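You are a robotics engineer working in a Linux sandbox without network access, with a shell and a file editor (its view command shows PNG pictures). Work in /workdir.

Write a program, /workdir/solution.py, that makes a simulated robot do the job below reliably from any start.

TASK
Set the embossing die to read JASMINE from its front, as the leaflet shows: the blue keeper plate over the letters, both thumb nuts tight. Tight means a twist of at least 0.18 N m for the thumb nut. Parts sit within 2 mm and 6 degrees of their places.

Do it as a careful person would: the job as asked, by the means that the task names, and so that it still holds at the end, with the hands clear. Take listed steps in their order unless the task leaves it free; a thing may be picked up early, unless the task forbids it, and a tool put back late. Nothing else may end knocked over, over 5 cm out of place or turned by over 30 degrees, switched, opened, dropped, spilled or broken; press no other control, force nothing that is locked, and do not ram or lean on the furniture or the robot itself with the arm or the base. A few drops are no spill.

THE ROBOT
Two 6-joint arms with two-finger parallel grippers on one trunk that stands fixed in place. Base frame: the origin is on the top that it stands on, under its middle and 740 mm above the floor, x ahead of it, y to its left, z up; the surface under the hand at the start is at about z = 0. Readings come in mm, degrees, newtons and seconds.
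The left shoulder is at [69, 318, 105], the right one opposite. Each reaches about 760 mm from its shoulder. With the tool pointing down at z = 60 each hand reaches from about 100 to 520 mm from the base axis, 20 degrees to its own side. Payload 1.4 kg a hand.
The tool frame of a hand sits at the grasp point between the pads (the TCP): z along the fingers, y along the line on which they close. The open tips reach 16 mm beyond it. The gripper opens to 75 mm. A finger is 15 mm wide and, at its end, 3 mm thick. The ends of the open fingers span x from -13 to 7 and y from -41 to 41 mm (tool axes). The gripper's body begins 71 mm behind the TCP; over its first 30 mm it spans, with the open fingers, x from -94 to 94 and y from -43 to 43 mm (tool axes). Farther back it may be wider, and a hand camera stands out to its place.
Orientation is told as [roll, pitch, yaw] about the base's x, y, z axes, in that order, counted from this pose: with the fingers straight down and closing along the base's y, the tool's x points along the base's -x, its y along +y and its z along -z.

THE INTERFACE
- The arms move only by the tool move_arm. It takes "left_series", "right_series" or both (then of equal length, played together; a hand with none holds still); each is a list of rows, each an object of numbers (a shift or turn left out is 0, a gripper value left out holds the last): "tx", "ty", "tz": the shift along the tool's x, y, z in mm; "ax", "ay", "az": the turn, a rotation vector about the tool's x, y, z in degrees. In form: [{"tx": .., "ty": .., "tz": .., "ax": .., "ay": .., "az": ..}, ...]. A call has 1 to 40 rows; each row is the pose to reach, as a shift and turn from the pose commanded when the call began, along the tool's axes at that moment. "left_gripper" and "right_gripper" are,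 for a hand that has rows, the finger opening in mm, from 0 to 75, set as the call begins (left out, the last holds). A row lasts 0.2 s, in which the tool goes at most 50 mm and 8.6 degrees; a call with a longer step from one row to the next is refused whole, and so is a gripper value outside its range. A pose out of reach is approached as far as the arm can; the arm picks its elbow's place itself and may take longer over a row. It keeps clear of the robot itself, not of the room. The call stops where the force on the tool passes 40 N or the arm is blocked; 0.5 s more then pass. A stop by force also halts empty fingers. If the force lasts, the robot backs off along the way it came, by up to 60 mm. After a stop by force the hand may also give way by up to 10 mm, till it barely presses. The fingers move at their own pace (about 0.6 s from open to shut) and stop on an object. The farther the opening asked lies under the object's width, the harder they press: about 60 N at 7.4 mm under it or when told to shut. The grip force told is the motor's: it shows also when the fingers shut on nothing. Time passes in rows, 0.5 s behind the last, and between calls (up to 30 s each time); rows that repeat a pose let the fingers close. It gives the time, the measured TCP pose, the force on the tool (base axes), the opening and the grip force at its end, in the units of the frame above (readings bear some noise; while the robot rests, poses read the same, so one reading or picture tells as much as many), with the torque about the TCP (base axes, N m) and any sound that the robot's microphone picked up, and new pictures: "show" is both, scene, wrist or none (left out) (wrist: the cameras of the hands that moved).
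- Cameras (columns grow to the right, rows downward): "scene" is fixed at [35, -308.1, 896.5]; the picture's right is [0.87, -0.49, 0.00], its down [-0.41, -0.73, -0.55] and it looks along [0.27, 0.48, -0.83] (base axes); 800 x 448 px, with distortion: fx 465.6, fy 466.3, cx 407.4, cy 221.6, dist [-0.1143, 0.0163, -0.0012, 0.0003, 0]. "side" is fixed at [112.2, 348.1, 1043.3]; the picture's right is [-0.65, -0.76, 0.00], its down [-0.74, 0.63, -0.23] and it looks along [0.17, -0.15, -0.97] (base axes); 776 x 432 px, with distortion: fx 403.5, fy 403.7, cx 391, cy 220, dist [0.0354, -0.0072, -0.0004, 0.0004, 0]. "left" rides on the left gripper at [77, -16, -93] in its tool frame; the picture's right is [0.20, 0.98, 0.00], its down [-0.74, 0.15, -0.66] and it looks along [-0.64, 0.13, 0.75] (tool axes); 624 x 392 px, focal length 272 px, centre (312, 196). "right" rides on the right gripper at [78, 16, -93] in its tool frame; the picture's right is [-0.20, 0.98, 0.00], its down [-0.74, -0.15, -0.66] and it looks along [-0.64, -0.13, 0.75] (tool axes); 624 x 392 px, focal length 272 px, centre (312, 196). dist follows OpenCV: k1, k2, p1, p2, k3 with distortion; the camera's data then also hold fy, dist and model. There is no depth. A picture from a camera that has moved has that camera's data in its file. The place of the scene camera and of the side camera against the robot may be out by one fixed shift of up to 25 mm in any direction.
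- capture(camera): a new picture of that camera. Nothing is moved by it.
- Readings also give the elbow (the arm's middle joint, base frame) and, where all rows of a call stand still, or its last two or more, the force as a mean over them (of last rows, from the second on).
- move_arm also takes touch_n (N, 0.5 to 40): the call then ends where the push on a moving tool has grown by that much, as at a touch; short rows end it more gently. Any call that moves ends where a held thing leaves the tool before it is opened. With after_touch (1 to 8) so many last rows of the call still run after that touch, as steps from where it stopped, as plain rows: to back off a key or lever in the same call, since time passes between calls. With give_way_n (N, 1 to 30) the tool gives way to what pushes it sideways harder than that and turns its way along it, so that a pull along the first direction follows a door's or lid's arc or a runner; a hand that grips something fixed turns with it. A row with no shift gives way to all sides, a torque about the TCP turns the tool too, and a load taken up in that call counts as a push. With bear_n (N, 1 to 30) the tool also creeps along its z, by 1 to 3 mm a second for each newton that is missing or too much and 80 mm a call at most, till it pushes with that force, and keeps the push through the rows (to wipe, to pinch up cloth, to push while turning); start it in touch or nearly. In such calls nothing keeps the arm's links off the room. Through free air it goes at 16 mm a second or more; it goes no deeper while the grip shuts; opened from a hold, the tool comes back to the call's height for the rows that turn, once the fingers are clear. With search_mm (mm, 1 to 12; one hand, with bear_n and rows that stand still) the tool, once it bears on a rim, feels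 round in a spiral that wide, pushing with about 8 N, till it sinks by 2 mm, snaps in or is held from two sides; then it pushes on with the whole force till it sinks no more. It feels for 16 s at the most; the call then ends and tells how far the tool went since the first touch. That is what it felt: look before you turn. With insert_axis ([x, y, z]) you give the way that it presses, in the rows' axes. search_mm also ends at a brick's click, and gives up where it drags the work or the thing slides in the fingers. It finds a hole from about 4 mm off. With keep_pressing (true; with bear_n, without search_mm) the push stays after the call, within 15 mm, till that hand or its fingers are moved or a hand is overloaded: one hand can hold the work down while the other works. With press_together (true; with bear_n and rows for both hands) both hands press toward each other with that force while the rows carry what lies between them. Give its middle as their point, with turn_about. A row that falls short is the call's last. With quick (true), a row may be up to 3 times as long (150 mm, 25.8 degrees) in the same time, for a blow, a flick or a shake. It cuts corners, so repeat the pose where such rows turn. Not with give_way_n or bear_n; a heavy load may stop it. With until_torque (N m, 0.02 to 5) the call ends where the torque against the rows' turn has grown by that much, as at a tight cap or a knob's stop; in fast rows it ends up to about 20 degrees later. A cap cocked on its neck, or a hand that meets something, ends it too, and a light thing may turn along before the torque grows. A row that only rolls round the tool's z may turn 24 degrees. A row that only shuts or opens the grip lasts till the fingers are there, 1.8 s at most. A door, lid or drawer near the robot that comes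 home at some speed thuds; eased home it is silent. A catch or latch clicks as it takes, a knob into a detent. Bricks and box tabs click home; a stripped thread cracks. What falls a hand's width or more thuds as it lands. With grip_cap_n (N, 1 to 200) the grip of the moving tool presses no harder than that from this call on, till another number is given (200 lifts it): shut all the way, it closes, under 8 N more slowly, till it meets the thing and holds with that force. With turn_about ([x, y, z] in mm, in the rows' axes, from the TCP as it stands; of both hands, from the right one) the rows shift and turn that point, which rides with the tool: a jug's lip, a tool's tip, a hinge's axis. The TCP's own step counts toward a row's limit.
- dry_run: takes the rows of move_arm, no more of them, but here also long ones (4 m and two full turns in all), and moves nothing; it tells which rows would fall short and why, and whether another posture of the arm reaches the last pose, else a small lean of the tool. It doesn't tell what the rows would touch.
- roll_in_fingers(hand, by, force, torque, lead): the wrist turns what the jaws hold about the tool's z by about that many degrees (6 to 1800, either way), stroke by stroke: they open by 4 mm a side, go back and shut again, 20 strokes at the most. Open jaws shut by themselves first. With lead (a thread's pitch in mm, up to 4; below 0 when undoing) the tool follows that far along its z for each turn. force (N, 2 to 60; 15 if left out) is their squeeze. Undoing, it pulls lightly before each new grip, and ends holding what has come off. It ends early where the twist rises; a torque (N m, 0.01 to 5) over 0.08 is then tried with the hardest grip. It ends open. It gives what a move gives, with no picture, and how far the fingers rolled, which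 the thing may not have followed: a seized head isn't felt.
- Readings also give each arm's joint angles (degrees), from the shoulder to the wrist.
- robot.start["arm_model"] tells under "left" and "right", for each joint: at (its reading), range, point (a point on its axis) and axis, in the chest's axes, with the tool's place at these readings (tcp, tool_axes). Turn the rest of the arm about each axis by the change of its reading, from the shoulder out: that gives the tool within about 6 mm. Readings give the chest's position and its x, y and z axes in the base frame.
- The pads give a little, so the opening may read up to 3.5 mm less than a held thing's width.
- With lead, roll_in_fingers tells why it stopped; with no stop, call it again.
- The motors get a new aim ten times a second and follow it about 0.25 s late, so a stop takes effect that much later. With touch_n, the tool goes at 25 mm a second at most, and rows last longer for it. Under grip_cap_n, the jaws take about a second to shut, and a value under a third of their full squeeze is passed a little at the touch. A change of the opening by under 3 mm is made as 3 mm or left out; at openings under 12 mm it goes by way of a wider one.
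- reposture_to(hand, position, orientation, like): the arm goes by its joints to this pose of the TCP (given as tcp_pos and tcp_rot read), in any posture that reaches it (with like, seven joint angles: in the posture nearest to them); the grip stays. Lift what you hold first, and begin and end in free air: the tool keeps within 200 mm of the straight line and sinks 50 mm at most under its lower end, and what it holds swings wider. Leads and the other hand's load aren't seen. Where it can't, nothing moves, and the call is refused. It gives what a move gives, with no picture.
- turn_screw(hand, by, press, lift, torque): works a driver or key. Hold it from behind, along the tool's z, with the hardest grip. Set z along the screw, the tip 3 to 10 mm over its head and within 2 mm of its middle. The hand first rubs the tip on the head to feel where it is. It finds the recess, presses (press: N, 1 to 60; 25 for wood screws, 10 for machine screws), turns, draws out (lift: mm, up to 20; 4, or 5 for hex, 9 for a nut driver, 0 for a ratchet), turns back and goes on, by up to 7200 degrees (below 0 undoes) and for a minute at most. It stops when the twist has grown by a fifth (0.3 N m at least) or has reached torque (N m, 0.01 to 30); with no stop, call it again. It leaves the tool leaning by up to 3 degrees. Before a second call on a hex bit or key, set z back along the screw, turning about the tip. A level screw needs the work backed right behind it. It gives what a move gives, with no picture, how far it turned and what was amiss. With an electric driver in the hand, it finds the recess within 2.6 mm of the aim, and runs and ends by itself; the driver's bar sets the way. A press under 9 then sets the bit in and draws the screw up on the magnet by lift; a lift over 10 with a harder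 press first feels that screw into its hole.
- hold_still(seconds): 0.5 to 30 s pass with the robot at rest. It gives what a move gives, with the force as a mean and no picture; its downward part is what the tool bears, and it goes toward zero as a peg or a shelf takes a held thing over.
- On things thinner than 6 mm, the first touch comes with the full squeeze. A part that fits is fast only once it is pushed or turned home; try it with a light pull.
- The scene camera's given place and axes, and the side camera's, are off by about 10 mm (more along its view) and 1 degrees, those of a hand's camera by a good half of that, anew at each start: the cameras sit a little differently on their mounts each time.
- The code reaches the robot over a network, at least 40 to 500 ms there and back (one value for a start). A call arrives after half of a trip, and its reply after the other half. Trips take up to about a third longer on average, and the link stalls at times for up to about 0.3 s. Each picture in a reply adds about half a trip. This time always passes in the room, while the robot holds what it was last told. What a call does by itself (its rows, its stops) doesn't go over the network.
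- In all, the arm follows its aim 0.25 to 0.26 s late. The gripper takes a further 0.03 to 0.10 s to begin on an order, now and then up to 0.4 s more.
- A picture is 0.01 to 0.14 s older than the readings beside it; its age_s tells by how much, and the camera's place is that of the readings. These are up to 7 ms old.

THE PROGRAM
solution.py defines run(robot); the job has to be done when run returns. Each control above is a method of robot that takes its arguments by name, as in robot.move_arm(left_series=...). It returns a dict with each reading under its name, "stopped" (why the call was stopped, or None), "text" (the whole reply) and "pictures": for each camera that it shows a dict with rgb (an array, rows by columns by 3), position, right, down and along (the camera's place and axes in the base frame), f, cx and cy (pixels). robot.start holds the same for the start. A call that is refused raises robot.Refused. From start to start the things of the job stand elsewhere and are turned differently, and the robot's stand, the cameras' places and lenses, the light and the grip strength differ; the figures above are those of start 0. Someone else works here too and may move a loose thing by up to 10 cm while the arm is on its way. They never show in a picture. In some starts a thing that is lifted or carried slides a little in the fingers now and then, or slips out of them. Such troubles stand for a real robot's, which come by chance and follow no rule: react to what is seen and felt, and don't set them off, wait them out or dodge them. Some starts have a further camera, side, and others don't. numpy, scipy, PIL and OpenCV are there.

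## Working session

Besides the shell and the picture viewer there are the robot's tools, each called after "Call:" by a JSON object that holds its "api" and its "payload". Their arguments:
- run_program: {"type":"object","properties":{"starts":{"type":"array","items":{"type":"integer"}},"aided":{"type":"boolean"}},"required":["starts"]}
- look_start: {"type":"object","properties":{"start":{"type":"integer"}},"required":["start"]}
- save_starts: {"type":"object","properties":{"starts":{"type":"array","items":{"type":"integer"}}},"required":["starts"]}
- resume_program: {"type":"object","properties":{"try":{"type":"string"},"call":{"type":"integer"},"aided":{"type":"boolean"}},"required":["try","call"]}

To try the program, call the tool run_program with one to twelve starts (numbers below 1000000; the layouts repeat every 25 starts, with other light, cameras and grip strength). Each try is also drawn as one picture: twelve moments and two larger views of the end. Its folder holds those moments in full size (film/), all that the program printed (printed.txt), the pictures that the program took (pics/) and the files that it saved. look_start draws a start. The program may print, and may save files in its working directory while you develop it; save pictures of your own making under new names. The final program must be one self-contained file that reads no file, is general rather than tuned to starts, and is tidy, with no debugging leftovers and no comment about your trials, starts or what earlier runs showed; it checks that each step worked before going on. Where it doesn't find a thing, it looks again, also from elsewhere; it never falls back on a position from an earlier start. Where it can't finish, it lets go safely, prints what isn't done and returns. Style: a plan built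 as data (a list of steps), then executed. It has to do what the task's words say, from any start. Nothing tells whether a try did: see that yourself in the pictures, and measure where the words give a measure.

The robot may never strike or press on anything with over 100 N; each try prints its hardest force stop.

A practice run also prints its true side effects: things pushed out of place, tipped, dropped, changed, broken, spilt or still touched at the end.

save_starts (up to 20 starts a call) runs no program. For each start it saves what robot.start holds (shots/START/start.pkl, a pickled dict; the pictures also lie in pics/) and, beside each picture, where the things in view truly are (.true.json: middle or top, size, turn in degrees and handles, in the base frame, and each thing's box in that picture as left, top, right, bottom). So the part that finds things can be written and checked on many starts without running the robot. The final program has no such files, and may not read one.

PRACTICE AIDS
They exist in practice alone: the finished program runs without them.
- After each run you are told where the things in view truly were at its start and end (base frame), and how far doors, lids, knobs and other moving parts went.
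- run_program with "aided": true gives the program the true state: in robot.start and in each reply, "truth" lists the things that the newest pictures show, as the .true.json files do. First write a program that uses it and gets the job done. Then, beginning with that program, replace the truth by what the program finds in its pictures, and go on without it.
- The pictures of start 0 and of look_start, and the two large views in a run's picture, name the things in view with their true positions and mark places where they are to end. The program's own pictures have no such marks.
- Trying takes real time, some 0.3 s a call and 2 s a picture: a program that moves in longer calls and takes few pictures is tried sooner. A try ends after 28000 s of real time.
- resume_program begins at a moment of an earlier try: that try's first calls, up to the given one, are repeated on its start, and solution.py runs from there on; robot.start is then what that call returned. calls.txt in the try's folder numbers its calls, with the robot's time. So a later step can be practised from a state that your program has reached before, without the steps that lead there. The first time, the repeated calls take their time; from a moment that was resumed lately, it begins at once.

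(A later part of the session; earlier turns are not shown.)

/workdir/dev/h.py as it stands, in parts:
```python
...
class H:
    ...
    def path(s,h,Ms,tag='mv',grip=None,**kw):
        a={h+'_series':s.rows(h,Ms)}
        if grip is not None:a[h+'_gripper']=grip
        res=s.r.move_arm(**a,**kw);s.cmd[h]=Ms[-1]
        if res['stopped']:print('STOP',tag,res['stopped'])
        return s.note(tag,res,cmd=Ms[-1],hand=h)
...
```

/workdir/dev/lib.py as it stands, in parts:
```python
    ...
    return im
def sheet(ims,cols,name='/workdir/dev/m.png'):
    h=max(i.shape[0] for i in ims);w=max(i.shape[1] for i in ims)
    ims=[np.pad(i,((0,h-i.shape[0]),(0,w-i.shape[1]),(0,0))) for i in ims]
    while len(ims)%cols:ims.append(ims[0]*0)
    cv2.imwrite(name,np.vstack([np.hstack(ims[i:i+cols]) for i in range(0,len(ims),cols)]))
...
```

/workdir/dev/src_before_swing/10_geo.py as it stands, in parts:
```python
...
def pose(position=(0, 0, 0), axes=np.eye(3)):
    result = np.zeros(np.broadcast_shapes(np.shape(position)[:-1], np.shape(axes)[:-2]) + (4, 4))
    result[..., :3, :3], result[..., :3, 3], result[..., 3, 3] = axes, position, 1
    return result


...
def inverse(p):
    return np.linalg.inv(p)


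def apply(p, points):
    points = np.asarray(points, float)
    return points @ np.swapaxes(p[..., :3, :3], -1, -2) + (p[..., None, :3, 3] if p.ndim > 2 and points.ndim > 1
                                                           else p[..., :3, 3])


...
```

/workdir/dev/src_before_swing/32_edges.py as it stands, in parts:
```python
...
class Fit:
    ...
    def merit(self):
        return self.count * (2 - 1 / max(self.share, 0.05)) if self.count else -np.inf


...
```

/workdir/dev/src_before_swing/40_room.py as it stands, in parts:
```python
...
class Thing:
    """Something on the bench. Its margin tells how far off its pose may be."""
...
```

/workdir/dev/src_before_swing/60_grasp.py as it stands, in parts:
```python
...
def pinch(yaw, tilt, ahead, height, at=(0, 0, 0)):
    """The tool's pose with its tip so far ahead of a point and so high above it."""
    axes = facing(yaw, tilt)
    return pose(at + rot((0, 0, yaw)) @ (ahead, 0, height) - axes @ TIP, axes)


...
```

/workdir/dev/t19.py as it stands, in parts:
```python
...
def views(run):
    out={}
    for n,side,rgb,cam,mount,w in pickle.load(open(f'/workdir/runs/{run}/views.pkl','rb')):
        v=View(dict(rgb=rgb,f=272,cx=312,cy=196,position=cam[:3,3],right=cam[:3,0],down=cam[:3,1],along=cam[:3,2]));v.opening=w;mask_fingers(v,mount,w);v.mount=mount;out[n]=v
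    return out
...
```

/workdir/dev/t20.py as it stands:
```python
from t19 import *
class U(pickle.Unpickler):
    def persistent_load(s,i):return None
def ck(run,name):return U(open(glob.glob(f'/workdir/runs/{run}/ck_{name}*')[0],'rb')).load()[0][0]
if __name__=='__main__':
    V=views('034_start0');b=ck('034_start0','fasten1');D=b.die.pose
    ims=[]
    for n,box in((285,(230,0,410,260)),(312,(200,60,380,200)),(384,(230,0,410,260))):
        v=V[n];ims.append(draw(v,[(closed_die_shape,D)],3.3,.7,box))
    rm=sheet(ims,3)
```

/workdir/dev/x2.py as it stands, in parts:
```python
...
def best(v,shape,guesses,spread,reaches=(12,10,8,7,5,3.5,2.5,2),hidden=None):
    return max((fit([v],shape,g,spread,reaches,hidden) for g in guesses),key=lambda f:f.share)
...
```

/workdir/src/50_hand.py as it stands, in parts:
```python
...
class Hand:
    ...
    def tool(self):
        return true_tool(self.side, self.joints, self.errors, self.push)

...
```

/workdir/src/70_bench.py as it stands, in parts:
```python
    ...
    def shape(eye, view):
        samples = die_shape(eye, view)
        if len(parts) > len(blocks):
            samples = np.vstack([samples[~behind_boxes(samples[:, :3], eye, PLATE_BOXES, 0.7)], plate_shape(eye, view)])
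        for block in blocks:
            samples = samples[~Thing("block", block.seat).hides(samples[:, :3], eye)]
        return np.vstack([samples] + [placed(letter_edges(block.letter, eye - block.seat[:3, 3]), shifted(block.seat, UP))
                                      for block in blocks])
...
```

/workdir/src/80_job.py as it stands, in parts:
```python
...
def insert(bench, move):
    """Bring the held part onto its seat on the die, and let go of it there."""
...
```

Call:
{"api": "run_program", "payload": {"starts": [31,36,37,40,43], "aided": true}}

```text
start 31: the program ran to its end; ended at 1637 s after 613 calls; force stops 0; side effects: none; picture: runs/049_start31/film.png
truly, at the start (base frame, mm): letter j block middle [462.0, 411.0, 19.0], turned -152.0 degrees; letter a block middle [504.0, 433.0, 19.0], turned -152.0 degrees; letter s block middle [488.0, 361.0, 19.0], turned -152.0 degrees; letter m block middle [615.0, 428.0, 19.0], turned -152.0 degrees; letter i block middle [530.0, 383.0, 19.0], turned -152.0 degrees; letter n block middle [632.0, 500.0, 19.0], turned -152.0 degrees; letter e block middle [589.0, 478.0, 19.0], turned -152.0 degrees; keeper plate middle [235.0, -5.0, 18.0], turned -156.0 degrees; thumb nut middle [167.0, 97.0, 9.0], turned -159.0 degrees; thumb nut middle [77.0, 85.0, 9.0], turned -138.0 degrees; leaflet middle [494.0, -34.0, 133.0], turned -138.0 degrees; plate rest middle [235.0, -5.0, 7.0], turned -156.0 degrees; letter o block middle [547.0, 455.0, 19.0], turned -152.0 degrees
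truly, at the end (base frame, mm): letter j block middle [353.0, 268.0, 29.0], turned -135.0 degrees; letter a block middle [339.0, 255.0, 29.0], turned -135.0 degrees; letter s block middle [325.0, 240.0, 29.0], turned -135.0 degrees; letter m block middle [311.0, 226.0, 29.0], turned -136.0 degrees; letter i block middle [297.0, 212.0, 29.0], turned -135.0 degrees; letter n block middle [282.0, 198.0, 29.0], turned -135.0 degrees; letter e block middle [269.0, 184.0, 29.0], turned -136.0 degrees; keeper plate middle [310.0, 226.0, 28.0], turned -135.0 degrees; thumb nut middle [386.0, 301.0, 41.0], turned -92.0 degrees; thumb nut middle [236.0, 151.0, 41.0], turned -91.0 degrees; letter o block middle [547.0, 455.0, 19.0], turned -152.0 degrees; letter tray middle [560.0, 431.0, 7.0], turned -152.0 degrees; letter l block middle [573.0, 406.0, 19.0], turned -152.0 degrees

start 36: the program ran to its end; ended at 1587 s after 578 calls; force stops 0; side effects: none; picture: runs/049_start36/film.png
truly, at the start (base frame, mm): letter j block middle [458.0, 424.0, 19.0], turned -157.0 degrees; letter a block middle [502.0, 443.0, 19.0], turned -157.0 degrees; letter s block middle [480.0, 373.0, 19.0], turned -157.0 degrees; letter m block middle [613.0, 429.0, 19.0], turned -157.0 degrees; letter i block middle [524.0, 391.0, 19.0], turned -157.0 degrees; letter n block middle [635.0, 499.0, 19.0], turned -157.0 degrees; letter e block middle [591.0, 480.0, 19.0], turned -157.0 degrees; keeper plate middle [183.0, -55.0, 18.0], turned -157.0 degrees; thumb nut middle [120.0, 78.0, 9.0], turned -160.0 degrees; thumb nut middle [105.0, 152.0, 9.0], turned -148.0 degrees; leaflet middle [560.0, -24.0, 133.0], turned -139.0 degrees; plate rest middle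 [183.0, -55.0, 7.0], turned -157.0 degrees; letter o block middle [547.0, 462.0, 19.0], turned -157.0 degrees; letter tray middle [558.0, 436.0, 7.0], turned -157.0 degrees; letter l block middle [568.0, 410.0, 19.0], turned -157.0 degrees
truly, at the end (base frame, mm): letter j block middle [354.0, 268.0, 29.0], turned -136.0 degrees; letter a block middle [340.0, 254.0, 29.0], turned -136.0 degrees; letter s block middle [325.0, 240.0, 29.0], turned -136.0 degrees; letter m block middle [311.0, 226.0, 29.0], turned -136.0 degrees; letter i block middle [297.0, 213.0, 29.0], turned -135.0 degrees; letter n block middle [283.0, 198.0, 29.0], turned -136.0 degrees; letter e block middle [269.0, 184.0, 29.0], turned -135.0 degrees; keeper plate middle [311.0, 226.0, 28.0], turned -135.0 degrees; thumb nut middle [386.0, 301.0, 41.0], turned -42.0 degrees; thumb nut middle [236.0, 151.0, 41.0], turned -128.0 degrees; letter o block middle [547.0, 462.0, 19.0], turned -157.0 degrees; letter tray middle [558.0, 436.0, 7.0], turned -157.0 degrees; letter l block middle [568.0, 410.0, 19.0], turned -157.0 degrees
trouble with 'set the letter N': the letter N does not go onto its seat

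start 37: the program ran to its end; ended at 1684 s after 619 calls; force stops 0; side effects: none; picture: runs/049_start37/film.png
truly, at the start (base frame, mm): letter j block middle [383.0, 89.0, 19.0], turned 19.0 degrees; letter a block middle [338.0, 74.0, 19.0], turned 19.0 degrees; letter s block middle [365.0, 142.0, 19.0], turned 19.0 degrees; letter m block middle [229.0, 95.0, 19.0], turned 19.0 degrees; letter i block middle [320.0, 127.0, 19.0], turned 19.0 degrees; letter n block middle [202.0, 27.0, 19.0], turned 19.0 degrees; letter e block middle [247.0, 42.0, 19.0], turned 19.0 degrees; keeper plate middle [796.0, 121.0, 18.0], turned 23.0 degrees; thumb nut middle [744.0, -122.0, 9.0], turned -59.0 degrees; thumb nut middle [709.0, 9.0, 9.0], turned -159.0 degrees; letter l block middle [274.0, 111.0, 19.0], turned 19.0 degrees; leaflet middle [559.0, 314.0, 133.0], turned 2.0 degrees; letter tray middle [284.0, 84.0, 7.0], turned 19.0 degrees; letter o block middle [293.0, 58.0, 19.0], turned 19.0 degrees; letter t block middle [184.0, 80.0, 19.0], turned 19.0 degrees; plate rest middle [796.0, 121.0, 7.0], turned 23.0 degrees
truly, at the end (base frame, mm): letter j block middle [460.0, -40.0, 29.0], turned 1.0 degrees; letter a block middle [480.0, -40.0, 29.0], turned 1.0 degrees; letter s block middle [500.0, -40.0, 29.0], turned 1.0 degrees; letter m block middle [520.0, -40.0, 29.0], turned 1.0 degrees; letter i block middle [540.0, -40.0, 29.0], turned 1.0 degrees; letter n block middle [560.0, -40.0, 29.0], turned 0.0 degrees; letter e block middle [580.0, -40.0, 29.0], turned 0.0 degrees; keeper plate middle [519.0, -41.0, 28.0], turned 0.0 degrees; thumb nut middle [626.0, -40.0, 41.0], turned -25.0 degrees; thumb nut middle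 [414.0, -40.0, 41.0], turned -124.0 degrees; leaflet middle [559.0, 314.0, 133.0], turned 2.0 degrees; letter l block middle [274.0, 111.0, 19.0], turned 19.0 degrees

start 40: the program ran to its end; ended at 1607 s after 610 calls; force stops 0; side effects: none; picture: runs/049_start40/film.png
truly, at the start (base frame, mm): letter j block middle [344.0, 99.0, 19.0], turned 16.0 degrees; letter a block middle [298.0, 86.0, 19.0], turned 16.0 degrees; letter s block middle [329.0, 153.0, 19.0], turned 16.0 degrees; letter m block middle [190.0, 113.0, 19.0], turned 16.0 degrees; letter i block middle [282.0, 140.0, 19.0], turned 16.0 degrees; letter n block middle [159.0, 46.0, 19.0], turned 16.0 degrees; letter e block middle [205.0, 60.0, 19.0], turned 16.0 degrees; keeper plate middle [698.0, 144.0, 18.0], turned 18.0 degrees; thumb nut middle [651.0, -105.0, 9.0], turned -131.0 degrees; thumb nut middle [671.0, -41.0, 9.0], turned 47.0 degrees; leaflet middle [403.0, 357.0, 133.0], turned -7.0 degrees; letter l block middle [236.0, 126.0, 19.0], turned 16.0 degrees; letter tray middle [244.0, 100.0, 7.0], turned 16.0 degrees; letter o block middle [251.0, 73.0, 19.0], turned 16.0 degrees; letter t block middle [144.0, 100.0, 19.0], turned 16.0 degrees; plate rest middle [698.0, 144.0, 7.0], turned 18.0 degrees
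truly, at the end (base frame, mm): letter j block middle [410.0, 10.0, 29.0], turned 0.0 degrees; letter a block middle [430.0, 10.0, 29.0], turned 1.0 degrees; letter s block middle [450.0, 10.0, 29.0], turned 0.0 degrees; letter m block middle [470.0, 10.0, 29.0], turned 1.0 degrees; letter i block middle [490.0, 10.0, 29.0], turned 0.0 degrees; letter n block middle [510.0, 10.0, 29.0], turned 1.0 degrees; letter e block middle [530.0, 10.0, 29.0], turned 0.0 degrees; keeper plate middle [469.0, 10.0, 28.0], turned 0.0 degrees; thumb nut middle [576.0, 10.0, 41.0], turned -126.0 degrees; thumb nut middle [364.0, 10.0, 41.0], turned -38.0 degrees; leaflet middle [403.0, 357.0, 133.0], turned -7.0 degrees

start 43: the program ran to its end; ended at 1075 s after 390 calls; force stops 0; side effects: none; picture: runs/049_start43/film.png
truly, at the start (base frame, mm): letter j block middle [399.0, 418.0, 19.0], turned -79.0 degrees; letter a block middle [390.0, 465.0, 19.0], turned -79.0 degrees; letter s block middle [454.0, 429.0, 19.0], turned -79.0 degrees; letter m block middle [426.0, 570.0, 19.0], turned -79.0 degrees; letter i block middle [445.0, 476.0, 19.0], turned -79.0 degrees; letter n block middle [361.0, 606.0, 19.0], turned -79.0 degrees; letter e block middle [371.0, 559.0, 19.0], turned -79.0 degrees; keeper plate middle [455.0, 18.0, 18.0], turned -67.0 degrees; thumb nut middle [241.0, 67.0, 9.0], turned -128.0 degrees; thumb nut middle [247.0, -90.0, 9.0], turned 27.0 degrees; letter o block middle [380.0, 512.0, 19.0], turned -79.0 degrees; letter tray middle [408.0, 517.0, 7.0], turned -79.0 degrees; letter t block middle [416.0, 617.0, 19.0], turned -79.0 degrees; letter l block middle [435.0, 523.0, 19.0], turned -79.0 degrees;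 plate rest middle [455.0, 18.0, 7.0], turned -67.0 degrees
truly, at the end (base frame, mm): letter j block middle [310.0, 290.0, 29.0], turned -90.0 degrees; letter a block middle [310.0, 270.0, 29.0], turned -90.0 degrees; letter s block middle [310.0, 250.0, 29.0], turned -90.0 degrees; letter m block middle [310.0, 230.0, 29.0], turned -90.0 degrees; letter i block middle [310.0, 210.0, 29.0], turned -90.0 degrees; letter n block middle [310.0, 190.0, 29.0], turned -90.0 degrees; letter e block middle [310.0, 170.0, 29.0], turned -91.0 degrees; keeper plate middle [311.0, 230.0, 28.0], turned -90.0 degrees; thumb nut middle [310.0, 336.0, 41.0], turned -71.0 degrees; thumb nut middle [310.0, 124.0, 41.0], turned 49.0 degrees; letter o block middle [380.0, 512.0, 19.0], turned -79.0 degrees; letter tray middle [408.0, 517.0, 7.0], turned -79.0 degrees; letter l block middle [435.0, 523.0, 19.0], turned -79.0 degrees; letter t block middle [416.0, 617.0, 19.0], turned -79.0 degrees; inner lid middle [270.0, -800.0, 8.0], turned -90.0 degrees; inner lid middle [260.0, -890.0, 8.0], turned -90.0 degrees
```

```bash
cd /workdir; python3 dev/sumry.py 049 | cut -c1-260; awk '/===== set the letter N/,/trouble/' runs/049_start36/out.txt | grep -v "rub\|sink" | cut -c1-210 | head -42
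```

```text
049_start31 1637s  |0 front? |48 nuts |63 parts |63 E l35~~-~~-~~-~~-~~-+ |129 N l48> l8+ |174 I l16+ |202 M l35~~-~~-~~-~~-~~-~~-~~-~~-~~-~~-~~-+ |347 S l16+ |363 A l16~+ |380 J l8+ |398 word |400 plate l0+ |426 1 l0+ [left 235 0] h8.04 h3.93 h1.63 h-0.6T h-1
049_start36 1587s  |0 front |46 nuts |61 parts |61 J l8+ |78 A l16+ |96 S l8+ |112 M l30~+ |132 I l16+ |156 N l38~~-~~-~~-~~-~~-~~-~~-~~-~~-~~-~~-~~-~~- !!296 the letter N does not go onto its seat l8+ |321 E l30~~-+ |359 word |361 plate l0+ |386 1 l0+ [left 2
049_start37 1684s  |0 front |49 nuts |65 parts r66> l66> r66> |130 E r35+ |149 N r35+ |167 I r30+ |196 M r24+ |212 S r24~~-+ |252 A r24~+ |273 J r24~+ |298 word |301 plate r24~~-~+ |339 1 r10+ [right 220 10] h7.56 h4.12 h0.55T h-0.7TT |425 2 r45+ [right 75 45]
049_start40 1607s  |0 front |28 nuts |45 parts r66>?? r66> r66> r66> r66> |122 E r35+ |147 N r8> r30+ |183 I r24+ |214 M r24+ |236 S r24+ |265 A r16+ |283 J r16+ |310 word |313 plate r24~+ |340 1 r10~+ [right 225 10] h7.42 h4.15 h0.95T h-0.1TT |429 2 r45~+ [ri
049_start43 1075s  |0 front |46 nuts |60 parts |60 E l0+ |79 N l8+ |96 I l8+ |113 M l8+ |132 S l8+ |149 A l8+ |168 J l8+ |184 word |190 plate l16+ |209 1 l0~+ [left 240 0] h6.81 h4.55 h2.62 h0.10T h-0.6TT |303 2 l0+ [left 240 0] h7.68 h4.24 h1.92 h-0.5T h-0.1T
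[156|372s] ===== set the letter N
[156|372s] move letter N left cost 6.1 tilt 38 final
[161|382s] spot l letter N 20 [-4.83 -2.47  0.61  0.59 -0.16 -0.65] 0.94 103 [635. 504.   4.] -157 ([635.0, 499.0, 19.0], -157.0, 0)
[166|393s] again [-0.03 -0.57 -0.73  0.05 -0.01  0.3 ] 0.36 35
[167|394s] play 2 0 None w 17.4 53.4 [ 0.04 -0.01 -0.03] [ 0.8 -0.3 -0.3] 
[170|404s] held [ 1.86  0.08 -0.49  0.03 -1.89 -0.  ] 0.4/30 0.3/14 0.3/18 0.7/54 0.2/19 0.5/37 0.5/28 ([279.0, 199.0, 59.0], -136.0, 1)
[170|404s] die l [-0.55 -0.64  0.61 -0.09  0.02 -0.05] 0.81 220
[174|414s] held [ 0.27 -0.02 -0.04  0.   -0.02 -0.  ] 0.3/24 0.2/13 0.3/24 0.3/24 0.2/15 0.4/29 0.5/28 ([284.0, 199.0, 44.0], -136.0, 1)
[174|414s] die l [-0.32 -0.41  0.46 -0.08 -0.02 -0.01] 0.83 189
[174|414s] aimed [ 0.52  0.35 15.55 -0.17 -0.13  0.23] 36 -135 letter N ([284.0, 199.0, 44.0], -136.0, 1)
[177|425s] work_in False [-0.72 -0.09  7.83  0.07  0.28 -0.29]
[182|435s] held [ 0.15  0.03 -0.07  0.01  0.04 -0.  ] 0.4/30 0.2/15 0.3/28 0.2/21 0.2/18 0.4/32 0.5/28 ([284.0, 200.0, 43.0], -136.0, 1)
[182|435s] die l [-0.48 -0.53  0.51 -0.06  0.02  0.01] 0.82 197
[182|435s] aimed [ 0.04  0.4  14.39  0.07  0.16 -0.01] 36 -135 letter N ([284.0, 200.0, 43.0], -136.0, 1)
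[185|446s] work_in False [-1.78 -1.29  7.87 -0.14  0.45 -0.13]
[190|456s] held [-0.32  0.04 -0.1   0.01  0.07 -0.  ] 0.3/26 0.3/18 0.6/45 0.3/28 0.3/24 0.6/46 0.5/42 ([281.0, 198.0, 43.0], -136.0, 1)
[190|456s] die l [-0.3  -0.57  0.31 -0.06  0.   -0.02] 0.83 184
[193|464s] held [-0.12 -0.06  0.    0.   -0.09 -0.  ] 0.2/21 0.3/16 0.5/36 0.3/24 0.3/25 0.5/38 0.4/30 ([282.0, 197.0, 43.0], -136.0, 0)
[193|464s] die l [-0.01  0.3   0.27 -0.11  0.02  0.1 ] 0.81 178
[193|464s] aimed [-0.31 -0.36 14.17  0.26 -0.04 -0.16] 36 -135 letter N ([282.0, 197.0, 43.0], -136.0, 0)
[196|475s] work_in False [ 0.05  0.68  8.3  -0.23 -0.11  0.26]
[201|485s] held [ 0.38  0.09  0.09  0.02 -0.03 -0.  ] 0.5/37 0.3/20 0.4/26 0.3/29 0.3/26 0.5/43 0.8/42 ([285.0, 198.0, 44.0], -136.0, 1)
[201|485s] die l [-0.22 -0.19  0.23 -0.09  0.06  0.1 ] 0.81 188
[204|493s] held [ 0.08 -0.07 -0.11 -0.    0.07 -0.  ] 0.3/28 0.2/14 0.5/35 0.2/20 0.3/25 0.4/33 0.5/39 ([285.0, 199.0, 42.0], -136.0, 1)
[204|493s] die l [-1.03 -1.16  0.28  0.18  0.23  0.07] 0.79 185
[204|493s] aimed [ 1.14  2.6  13.37 -0.21 -0.05  0.29] 36 -135 letter N ([285.0, 199.0, 42.0], -136.0, 1)
[207|504s] work_in False [-1.25  0.17  7.86  0.34  0.38  0.05]
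[212|514s] held [-0.05  0.04 -0.08  0.01  0.09  0.01] 0.4/35 0.3/20 0.6/51 0.2/21 0.3/26 0.5/40 0.7/38 ([281.0, 198.0, 44.0], -136.0, 1)
[212|514s] die l [-0.7  -0.86  0.59  0.07  0.13  0.16] 0.81 193
[212|514s] aimed [-0.3  -0.77 15.06 -0.01  0.24 -0.24] 36 -135 letter N ([281.0, 198.0, 44.0], -136.0, 1)
[215|525s] work_in False [ 0.27 -0.61  7.74  0.04  0.02 -0.05]
[220|536s] held [ 0.13 -0.06 -0.09  0.    0.02 -0.01] 0.4/29 0.2/10 0.5/35 0.2/17 0.2/17 0.5/37 0.5/39 ([284.0, 199.0, 43.0], -136.0, 1)
[220|536s] die l [-0.16 -1.22  0.32 -0.06 -0.06 -0.24] 0.81 193
[222|540s] held [ 0.12 -0.07 -0.09 -0.    0.05 -0.01] 0.5/38 0.3/16 0.4/30 0.2/20 0.2/19 0.5/39 0.7/37 ([285.0, 200.0, 43.0], -136.0, 0)
[222|540s] die l [-0.67 -0.91  0.17  0.18  0.23  0.19] 0.80 181
[222|540s] aimed [ 0.31 -0.01 14.57 -0.28 -0.2  -0.43] 36 -135 letter N ([285.0, 200.0, 43.0], -136.0, 0)
[225|552s] work_in False [-0.23  0.75 10.71 -0.01  0.72 -0.11]
[230|561s] held [-0.25  0.02 -0.07  0.01  0.03 -0.  ] 0.4/31 0.4/22 0.5/41 0.4/33 0.4/37 0.8/61 0.6/44 ([281.0, 195.0, 43.0], -136.0, 0)
[230|561s] die l [-0.07 -0.32  0.41 -0.06  0.01  0.08] 0.78 167
[232|566s] held [-0.08  0.    0.03  0.01 -0.08 -0.01] 0.3/24 0.3/18 0.5/41 0.3/27 0.3/28 0.6/50 0.5/41 ([281.0, 197.0, 43.0], -136.0, 1)
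[232|566s] die l [-0.13 -0.52  0.65 -0.08 -0.05  0.02] 0.82 181
[232|566s] aimed [-0.26  0.49 14.18  0.05  0.21  0.07] 36 -135 letter N ([281.0, 197.0, 43.0], -136.0, 1)
```

```bash
cd /workdir; rm -f dev/m.png; ls runs/049_start31/ov | grep -E "^0(07|08|21|22|23)" | tr '\n' ' '; python3 - <<'E'
import sys,glob,cv2
sys.path.insert(0,'/workdir/dev')
from lib import sheet
ims=[]
for run,p in [('049_start36','0166_again'),('049_start36','0170_held'),('049_start36','0174_held'),('049_start36','0174_die'),('049_start36','0190_held'),('049_start36','0230_held')]:
    im=cv2.imread(glob.glob(f'/workdir/runs/{run}/ov/{p}*')[0]);h,w=im.shape[:2]
    if 'held' not in p:im=cv2.resize(im[150:450,300:660],None,fx=2,fy=2,interpolation=cv2.INTER_CUBIC)
    im=im[:440,140:620].copy();im=cv2.resize(im,None,fx=1.3,fy=1.3,interpolation=cv2.INTER_CUBIC);cv2.putText(im,p,(4,14),0,.5,(0,255,255),1);ims.append(im)
sheet(ims,3)
E
```

```text
0072_again.jpg 0075_again.jpg 0079_die.jpg 0079_held.jpg 0083_die.jpg 0083_held.jpg 0086_die.jpg 0086_held.jpg 0211_again.jpg 0215_again.jpg 0220_again.jpg 0224_die.jpg 0224_held.jpg 0228_die.jpg 0228_held.jpg 0231_die.jpg 0231_held.jpg 0239_die.jpg 0239_held.jpg 
```

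View /workdir/dev/m.png

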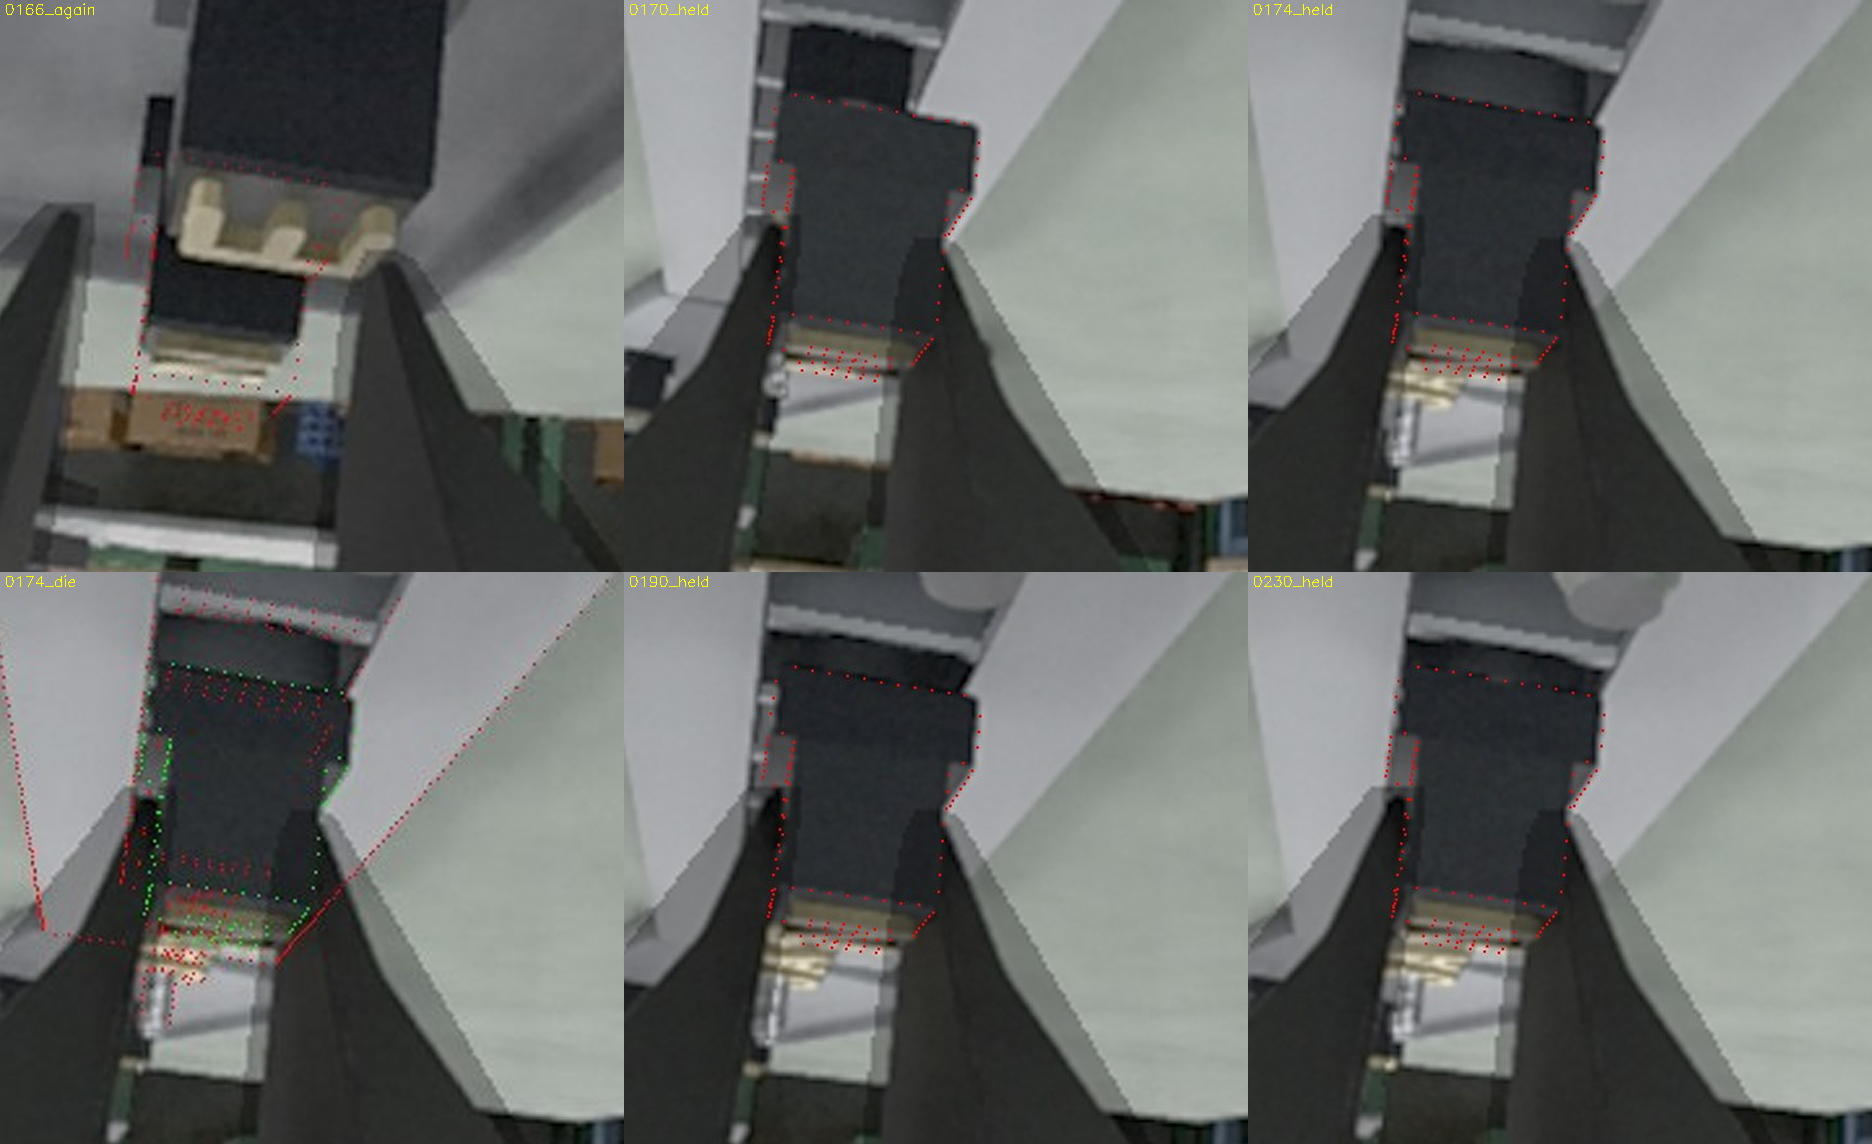

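```bash
cd /workdir; awk '/===== set the letter E/,/done: set the letter E/' runs/049_start31/out.txt | grep "again\|aimed\|work_in\|move\|spot" | cut -c1-150; awk '/===== set the letter M/,/done: set the letter M/' runs/049_start31/out.txt | grep "again\|aimed\|work_in\|move\|spot" | cut -c1-150;  awk '/===== set the letter M/,/done: set the letter M/' runs/049_start31/out.txt | grep "held" | cut -c1-150 | head -4; grep -n "FINGER_BALLS =" -A6 src/40_room.py
```

```text
[63|150s] move letter E left cost 4.6 tilt 35 final
[66|164s] spot l letter E 20 [-4.04 -4.15  0.14  0.25  0.57  1.53] 0.97 117 [619. 460.   4.] -154 ([589.0, 478.0, 19.0], -152.0, 0)
[72|177s] again [-0.54 -1.4  -2.34 -0.11 -0.11 -0.25] 0.37 40
[75|182s] again [-0.3  -0.72 -0.22 -0.13 -0.19 -0.2 ] 0.39 35
[86|209s] aimed [-0.06  0.42 14.17  0.2  -0.05  0.2 ] 34 -138 letter E ([266.0, 182.0, 44.0], -135.0, 0)
[89|220s] work_in False [-0.66  0.34  9.11  0.61  0.16 -0.31]
[94|230s] aimed [-0.82  0.19 14.59  0.12  0.23  0.07] 34 -138 letter E ([267.0, 182.0, 45.0], -135.0, 1)
[97|241s] work_in False [-0.83  0.06  9.27  0.51  0.27 -0.3 ]
[102|251s] aimed [ 0.19 -0.37 15.6   0.03  0.11 -0.08] 34 -138 letter E ([266.0, 180.0, 45.0], -136.0, 1)
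[105|262s] work_in False [-0.24  0.02  9.29  0.32  0.36 -0.3 ]
[110|272s] aimed [ 0.2   0.38 14.75 -0.03  0.04  0.05] 34 -138 letter E ([268.0, 181.0, 45.0], -136.0, 1)
[113|283s] work_in False [-0.55 -0.57  9.33  0.06  0.29 -0.28]
[116|286s] aimed [-0.67 -0.09 13.2   0.18  0.39 -0.36] 34 -138 letter E ([265.0, 182.0, 43.0], -136.0, 1)
[119|298s] work_in False [-0.23 -0.19  9.47  0.15  0.28 -0.07]
[124|307s] aimed [ 0.11 -0.28 15.43  0.02 -0.02  0.08] 34 -138 letter E ([269.0, 183.0, 45.0], -136.0, 1)
[127|315s] work_in True [ 0.25  0.34 -0.58  0.01 -0.12  0.02]
[202|481s] move letter M left cost 5.0 tilt 35 final
[205|488s] spot l letter M 20 [ 1.    1.88  1.02  0.47 -0.61  3.81] 0.94 101 [649. 409.   4.] -155 ([615.0, 428.0, 19.0], -152.0, 0)
[211|501s] again [-1.67 -0.32 -4.13 -0.12 -0.27 -0.14] 0.36 42
[215|509s] again [-1.04  1.22 -0.73 -0.04 -0.17  0.08] 0.39 38
[220|520s] again [ 0.23 -0.65  0.15  0.1  -0.04 -0.11] 0.31 25
[231|547s] aimed [ 1.67  1.61 14.94  0.61 -0.52  0.33] 34 -138 letter M ([308.0, 223.0, 45.0], -135.0, 1)
[234|558s] work_in False [ 2.61  2.28  8.34  0.92 -0.42  0.3 ]
[239|568s] aimed [ 0.48  0.86 15.24  0.36 -0.19  0.05] 34 -138 letter M ([308.0, 223.0, 46.0], -136.0, 2)
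[242|579s] work_in False [ 1.06  1.4   8.81  0.95 -0.43  0.27]
[250|596s] aimed [ 2.46  2.36 15.8   0.5  -0.76  0.5 ] 34 -138 letter M ([308.0, 222.0, 46.0], -135.0, 1)
[253|607s] work_in False [ 3.74  2.46  8.59  1.3  -0.73  0.36]
[261|624s] aimed [ 1.41  1.37 15.55  0.46 -0.39  0.06] 34 -138 letter M ([309.0, 222.0, 46.0], -136.0, 2)
[264|635s] work_in False [ 1.82  2.59  8.48  1.26 -0.23  0.08]
[272|652s] aimed [ 1.52  1.07 16.    0.25 -0.56  0.06] 34 -138 letter M ([307.0, 223.0, 46.0], -136.0, 2)
[275|664s] work_in False [ 2.    2.58  8.71  1.04 -0.15  0.12]
[279|670s] aimed [-0.35  0.24 14.67  0.47 -0.08 -0.1 ] 34 -138 letter M ([308.0, 224.0, 45.0], -136.0, 2)
[282|682s] work_in False [ 0.82  0.13  8.66  0.37 -0.11 -0.11]
[290|699s] aimed [ 2.79  3.22 16.2   0.97 -0.87  0.59] 34 -138 letter M ([307.0, 223.0, 46.0], -135.0, 1)
[293|710s] work_in False [ 4.15  3.52  8.83  1.21 -0.93  0.59]
[298|720s] aimed [ 0.46  0.96 14.43  0.35 -0.18  0.21] 34 -138 letter M ([308.0, 224.0, 45.0], -136.0, 2)
[301|731s] work_in False [ 1.06  0.87  8.69  0.97 -0.3   0.08]
[309|748s] aimed [ 1.7   2.48 15.92  0.59 -0.37 -0.14] 34 -138 letter M ([308.0, 222.0, 46.0], -136.0, 2)
[312|759s] work_in False [ 2.41  1.74  8.94  1.05 -0.44  0.08]
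[320|776s] aimed [ 0.61 -0.04 15.6   0.26 -0.42 -0.1 ] 34 -138 letter M ([310.0, 222.0, 46.0], -136.0, 2)
[323|788s] work_in False [ 1.06  1.38  8.59  0.75 -0.01  0.09]
[331|805s] aimed [ 1.77  1.52 15.33  0.44 -0.58  0.11] 34 -138 letter M ([307.0, 223.0, 46.0], -136.0, 2)
[334|816s] work_in False [ 2.95  1.75  8.53  1.04 -0.44  0.24]
[342|833s] aimed [-0.61 -0.3  14.94  0.11  0.15 -0.03] 34 -138 letter M ([310.0, 225.0, 46.0], -136.0, 3)
[345|841s] work_in True [ 0.87  1.59 -1.51  0.15 -0.01 -0.27]
[224|530s] held [-0.03  0.17 -0.07  0.01 -0.13 -0.01] 0.4/42 0.4/27 0.4/34 0.4/40 0.2/20 0.4/41 0.5/45 ([310.0, 219.0, 63.0], -136.0, 2)
[228|539s] held [ 0.08 -0.01 -0.02  0.01 -0.11 -0.  ] 0.6/52 0.5/31 0.4/34 0.5/52 0.4/45 0.5/37 0.5/44 ([307.0, 225.0, 39.0], -135.0, 1)
[231|547s] held [ 0.09  0.14 -0.03  0.01 -0.04 -0.  ] 0.4/40 0.4/26 0.4/34 0.4/41 0.4/37 0.4/33 0.5/48 ([308.0, 223.0, 45.0], -135.0, 1)
[239|568s] held [ 0.04  0.14 -0.08  0.01 -0.02 -0.01] 0.5/44 0.3/20 0.5/35 0.5/45 0.4/39 0.5/43 0.6/54 ([308.0, 223.0, 46.0], -136.0, 2)
18:FINGER_BALLS = np.array([(x, y, z, r) for xs, y, z, r in (
19-    ((4.5, -3), 1.5, 14.3, 2), ((4, -4, -11), 2.3, 6, 3), ((3, -8, -19), 3, -4, 4), ((2, -13, -27), 4, -15, 5.5),
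20-    ((0, -19, -37), 7, -28, 8), ((-3, -26, -48), 10, -43, 11), ((-5, -30, -56, -80), 11, -60, 14)) for x in xs])
21-HAND_BALLS = np.array([(x, y, -82, 13) for x in (-77, -53, -29, -5) for y in (-35, 35)]
22-                      + [(x, y, -98, 27) for x in (-66, -20) for y in (-16, 16)]
23-                      + [(-44, 0, -130, 42), (-44, 0, -170, 45), (25, 0, -108, 20), (52, 0, -106, 20)]
24-                      + [(84, y, -95, 11.5) for y in (-20, 0, 20)] + [(72, y, -108, 19) for y in (-15, 15)], float)
```

```bash
cd /workdir/dev; cat > t66.py <<'E'
# loose refit of held blocks: where is the tip in the block's frame?
from t23 import *
import sys,re
np.set_printoptions(precision=1,suppress=True,linewidth=200)
run=sys.argv[1];V=views(run);txt=open(f'/workdir/runs/{run}/out.txt').read()
for m in re.finditer(r'move letter (\w) \w+ cost \S+ tilt (\d+) final\n((?:(?!move).*\n)*?)\[(\d+)\|\d+s\] held',txt):
    L,tilt,n=m[1],int(m[2]),int(m[4]);v=V[n];tool=v.camera@inverse(v.mount);turn=np.kron(np.eye(2),tool[:3,:3]);best=[]
    for yaw in (0,180):
        g=pinch(yaw,tilt,0.22*tilt-3.4,14.5+0.03*tilt);sh=Thing('block',pose(),letter=L).shape(held=True)
        for x in(0,-4,4):
          for z in(0,4,-4):
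            f=fit([v],sh,tool@pose((x,0,z))@inverse(g),turn@np.diag(np.array((6,.3,6,.3,1,.3))**-2.)@turn.T,(6,5,3.5,2.5,2,2),noise=1.);best.append((f.merit(),yaw,f,g))
    _,yaw,f,g=max(best,key=lambda b:b[0])
    tries=re.findall(r'work_in (\w)\w+ \[ *\S+ +\S+ +(\S+)',txt[m.end():].split('=====')[0])
    print(L,tilt,n,f'{f.share:.2f}/{f.count}','tip in block',(apply(inverse(f.pose)@tool,TIP))*(1-2*(yaw>0),1,1),'planned',apply(g,TIP)*(1-2*(yaw>0),1,1),' '.join(t[1] for t in tries))
E
python3 t66.py 049_start36; python3 t66.py 049_start31; python3 t66.py 049_start37
```

```text
J 8 70 0.89/39 tip in block [-2.3  0.1 13.2] planned [-1.6  0.  14.7] -0.06
A 16 88 0.69/42 tip in block [ 1.2  0.1 15.7] planned [ 0.1 -0.  15. ] -0.51
S 8 104 0.71/35 tip in block [1.  0.  9.8] planned [-1.6  0.  14.7] -0.42
M 30 124 0.62/45 tip in block [ 3.2  0.1 15.3] planned [ 3.2 -0.  15.4] -0.44
I 16 145 0.72/36 tip in block [ 2.2 -0.1 14.2] planned [ 0.1 -0.  15. ] -0.02
N 38 170 0.66/54 tip in block [ 8.5 -0.1 15.2] planned [ 5.   0.  15.6] 7.83 7.87 8.3 7.86 7.74 10.71 8.7 8.38 8.6 8.28 8.06 10.17 10.15 -0.42
N 8 314 0.67/45 tip in block [-1.6  0.1 14.7] planned [-1.6  0.  14.7] -0.42
E 30 343 0.71/55 tip in block [ 6.1 -0.4 16.6] planned [ 3.2 -0.  15.4] 5.39 0.79
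E 35 79 0.76/58 tip in block [ 9.1 -0.2 13.9] planned [ 4.3  0.  15.6] 9.11 9.27 9.29 9.33 9.47 -0.58
N 8 163 0.72/46 tip in block [-2.6  0.  13.6] planned [-1.6  0.  14.7] 0.04
I 16 194 0.89/47 tip in block [ 1.3 -0.2 13.8] planned [ 0.1  0.  15. ] 0.04
M 35 224 0.74/66 tip in block [12.3  0.1 14.1] planned [ 4.3 -0.  15.6] 8.34 8.81 8.59 8.48 8.71 8.66 8.83 8.69 8.94 8.59 8.53 -1.51
S 16 355 0.89/50 tip in block [-0.2 -0.2 14.2] planned [ 0.1  0.  15. ] 0.39
A 16 373 0.71/46 tip in block [ 0.6  0.2 15.5] planned [ 0.1 -0.  15. ] 1.13
J 8 390 0.87/48 tip in block [-1.1  0.1 14.8] planned [-1.6  0.  14.7] -0.14
E 35 140 0.73/51 tip in block [ 4.2 -0.3 13.9] planned [ 4.3 -0.  15.6] 0.14
N 35 161 0.79/72 tip in block [ 6.7 -0.2 15.5] planned [ 4.3 -0.  15.6] 1.02
I 30 184 0.76/50 tip in block [ 3.7 -0.3 15.3] planned [ 3.2 -0.  15.4] 0.3
M 24 206 0.61/43 tip in block [ 3.7 -0.2 14.1] planned [ 1.9  0.  15.2] 1.44
S 24 230 0.89/63 tip in block [ 3.3  0.4 15.4] planned [ 1.9  0.  15.2] 9.38 -0.72
A 24 261 0.72/43 tip in block [ 3.7 -0.  13.7] planned [ 1.9  0.  15.2] -0.35
J 24 286 0.75/44 tip in block [ 1.1  0.3 15.2] planned [ 1.9  0.  15.2] -0.2
```

```bash
cd /workdir/dev; cat > t67.py <<'E'
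from t23 import *
import sys,re
np.set_printoptions(precision=1,suppress=True,linewidth=200)
for f in sorted(glob.glob('/workdir/runs/'+sys.argv[1]+'_*/views.pkl')):
  run=f.split('/')[-2];V=views(run);txt=open(f'/workdir/runs/{run}/out.txt').read();out=[]
  for m in re.finditer(r'move letter (\w) \w+ cost \S+ tilt (\d+) final\n((?:(?!move).*\n)*?)\[(\d+)\|\d+s\] held',txt):
    L,tilt,n=m[1],int(m[2]),int(m[4]);v=V[n];tool=v.camera@inverse(v.mount);turn=np.kron(np.eye(2),tool[:3,:3]);sh=Thing('block',pose(),letter=L).shape(held=True)
    def refit(hold,spread,reaches,noise=1.5):return fit([v],sh,tool@hold,turn@np.diag(np.array(spread)**-2.)@turn.T,reaches,noise=noise)
    def loose(hold):return max((refit(pose((x,0,z))@hold,(5,.3,5,.3,1,.3),(8,6,5,3.5,2.5,2)) for x in(0,-5,5) for z in (0,5)),key=Fit.merit)
    hold=max((inverse(pinch(y,tilt,0.22*tilt-3.4,14.5+0.03*tilt)) for y in(0,180)),key=lambda h:loose(h).merit())
    a=refit(hold,(.6,.3,.6,.3,1,.3),(4,3,2));b=loose(hold);d=apply(inverse(b.pose)@tool,TIP)-apply(inverse(a.pose)@tool,TIP);d[0]*=np.sign(hold[2,0]*np.sin(np.radians(tilt))+1e-9) 
    tries=len(re.findall(r'work_in (\w)',txt[m.end():].split('=====')[0].split('move')[0]))
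    if b.share>a.share+.1 or tries>1:out.append(f'{L}{tilt} {a.share:.2f}/{a.count} {b.share:.2f}/{b.count} {d[[0,2]]} t{tries}')
  print(run,' | '.join(out))
E
python3 t67.py '04[4-9]'
```

```text
044_start26 J16 0.44/23 0.88/38 [-0.9 -1.4] t1 | E30 0.83/55 0.94/62 [ 0.3 -0.2] t1
044_start41 E8 0.56/31 0.72/39 [ 0.9 -1.7] t1 | I8 0.40/20 0.83/35 [-0.4 -2.9] t1 | A8 0.20/12 0.73/36 [-1.6 -4. ] t1
044_start52 A16 0.40/25 0.76/53 [1.3 0.6] t1
044_start55 E30 0.71/56 0.86/70 [1.3 0. ] t1
044_start58 S24 0.52/34 0.80/51 [ 1.1 -0.8] t1 | M24 0.32/24 0.53/40 [ 0.3 -1.3] t1 | E35 0.41/29 0.88/56 [ 1.1 -2.1] t1
044_start69 N8 0.39/27 0.79/48 [-0.7 -2.3] t1 | I16 0.43/23 0.74/37 [ 0.2 -1.4] t1
046_start26 I24 0.64/35 0.96/48 [-0.8 -1.2] t1 | N24 0.43/32 0.80/63 [-1.6  2.5] t1 | E30 0.49/34 0.83/59 [0.1 1.6] t1
046_start35 J8 0.46/26 0.76/47 [-0.7  2.6] t1 | S16 0.50/32 0.72/38 [-0.3 -2.3] t1
046_start41 
046_start47 E24 0.36/26 0.53/46 [2.8 4.2] t1 | M30 0.37/31 0.88/63 [ 0.  -2.4] t1
047_start31 E35 0.28/21 0.70/62 [6.5 4.6] t13 | E8 0.75/47 0.85/53 [ 1.4 -1.7] t1 | M35 0.26/22 0.60/59 [3.1 5.4] t1
047_start32 E38 0.63/47 0.80/60 [ 1.7 -0.8] t1 | J24 0.34/20 0.71/32 [-1.9 -2.8] t1
047_start38 E8 0.57/33 0.75/43 [ 0.4 -0.6] t1 | N16 0.65/46 0.77/55 [ 1.2 -1.1] t1 | I8 0.79/41 0.94/47 [ 0.9 -1. ] t1 | S8 0.61/35 0.74/42 [ 1.4 -1.7] t1 | A8 0.59/35 0.75/43 [ 1.4 -1.9] t1
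047_start41 E8 0.68/39 0.79/44 [ 0.7 -1.2] t1 | N8 0.49/33 0.79/48 [ 0.5 -1.2] t1 | M8 0.39/28 0.70/52 [-1.7  3. ] t1
047_start42 E35 0.58/42 0.81/59 [ 1.5 -0.8] t1 | I30 0.23/15 0.66/35 [-0.4 -2. ] t2 | S24 0.72/46 0.71/45 [ 0.2 -0.2] t2 | A24 0.45/30 0.61/38 [-0.5 -1.2] t1 | J16 0.51/26 0.72/36 [-0.2 -0.3] t1
049_start31 E35 0.34/26 0.73/55 [ 4.  -2.1] t6 | N8 0.46/32 0.67/43 [-1.1 -0.6] t1 | I16 0.69/37 0.83/45 [ 0.7 -0.6] t1 | M35 0.35/30 0.72/65 [ 7.6 -1.3] t12
049_start36 J8 0.34/16 0.86/37 [-0.2 -0.8] t1 | S8 0.37/19 0.68/32 [ 0.8 -2.3] t1 | N38 0.53/42 0.67/55 [ 2.4 -0.3] t13 | E30 0.08/5 0.58/44 [2.1 1.8] t2
049_start37 E35 0.22/16 0.64/36 [ 1.3 -2.3] t1 | S24 0.77/55 0.82/58 [ 0.9 -0.6] t2 | A24 0.49/33 0.67/40 [ 0.8 -0.6] t1
049_start40 E35 0.58/39 0.75/49 [ 1.2 -0.7] t1 | I24 0.33/18 0.72/46 [1.9 1.8] t1 | M24 0.38/26 0.57/39 [ 0.8 -0.9] t1
049_start43 E0 0.69/36 0.89/47 [-1.3 -1.3] t1 | N8 0.49/31 0.70/44 [ 1.2 -1.6] t1
```

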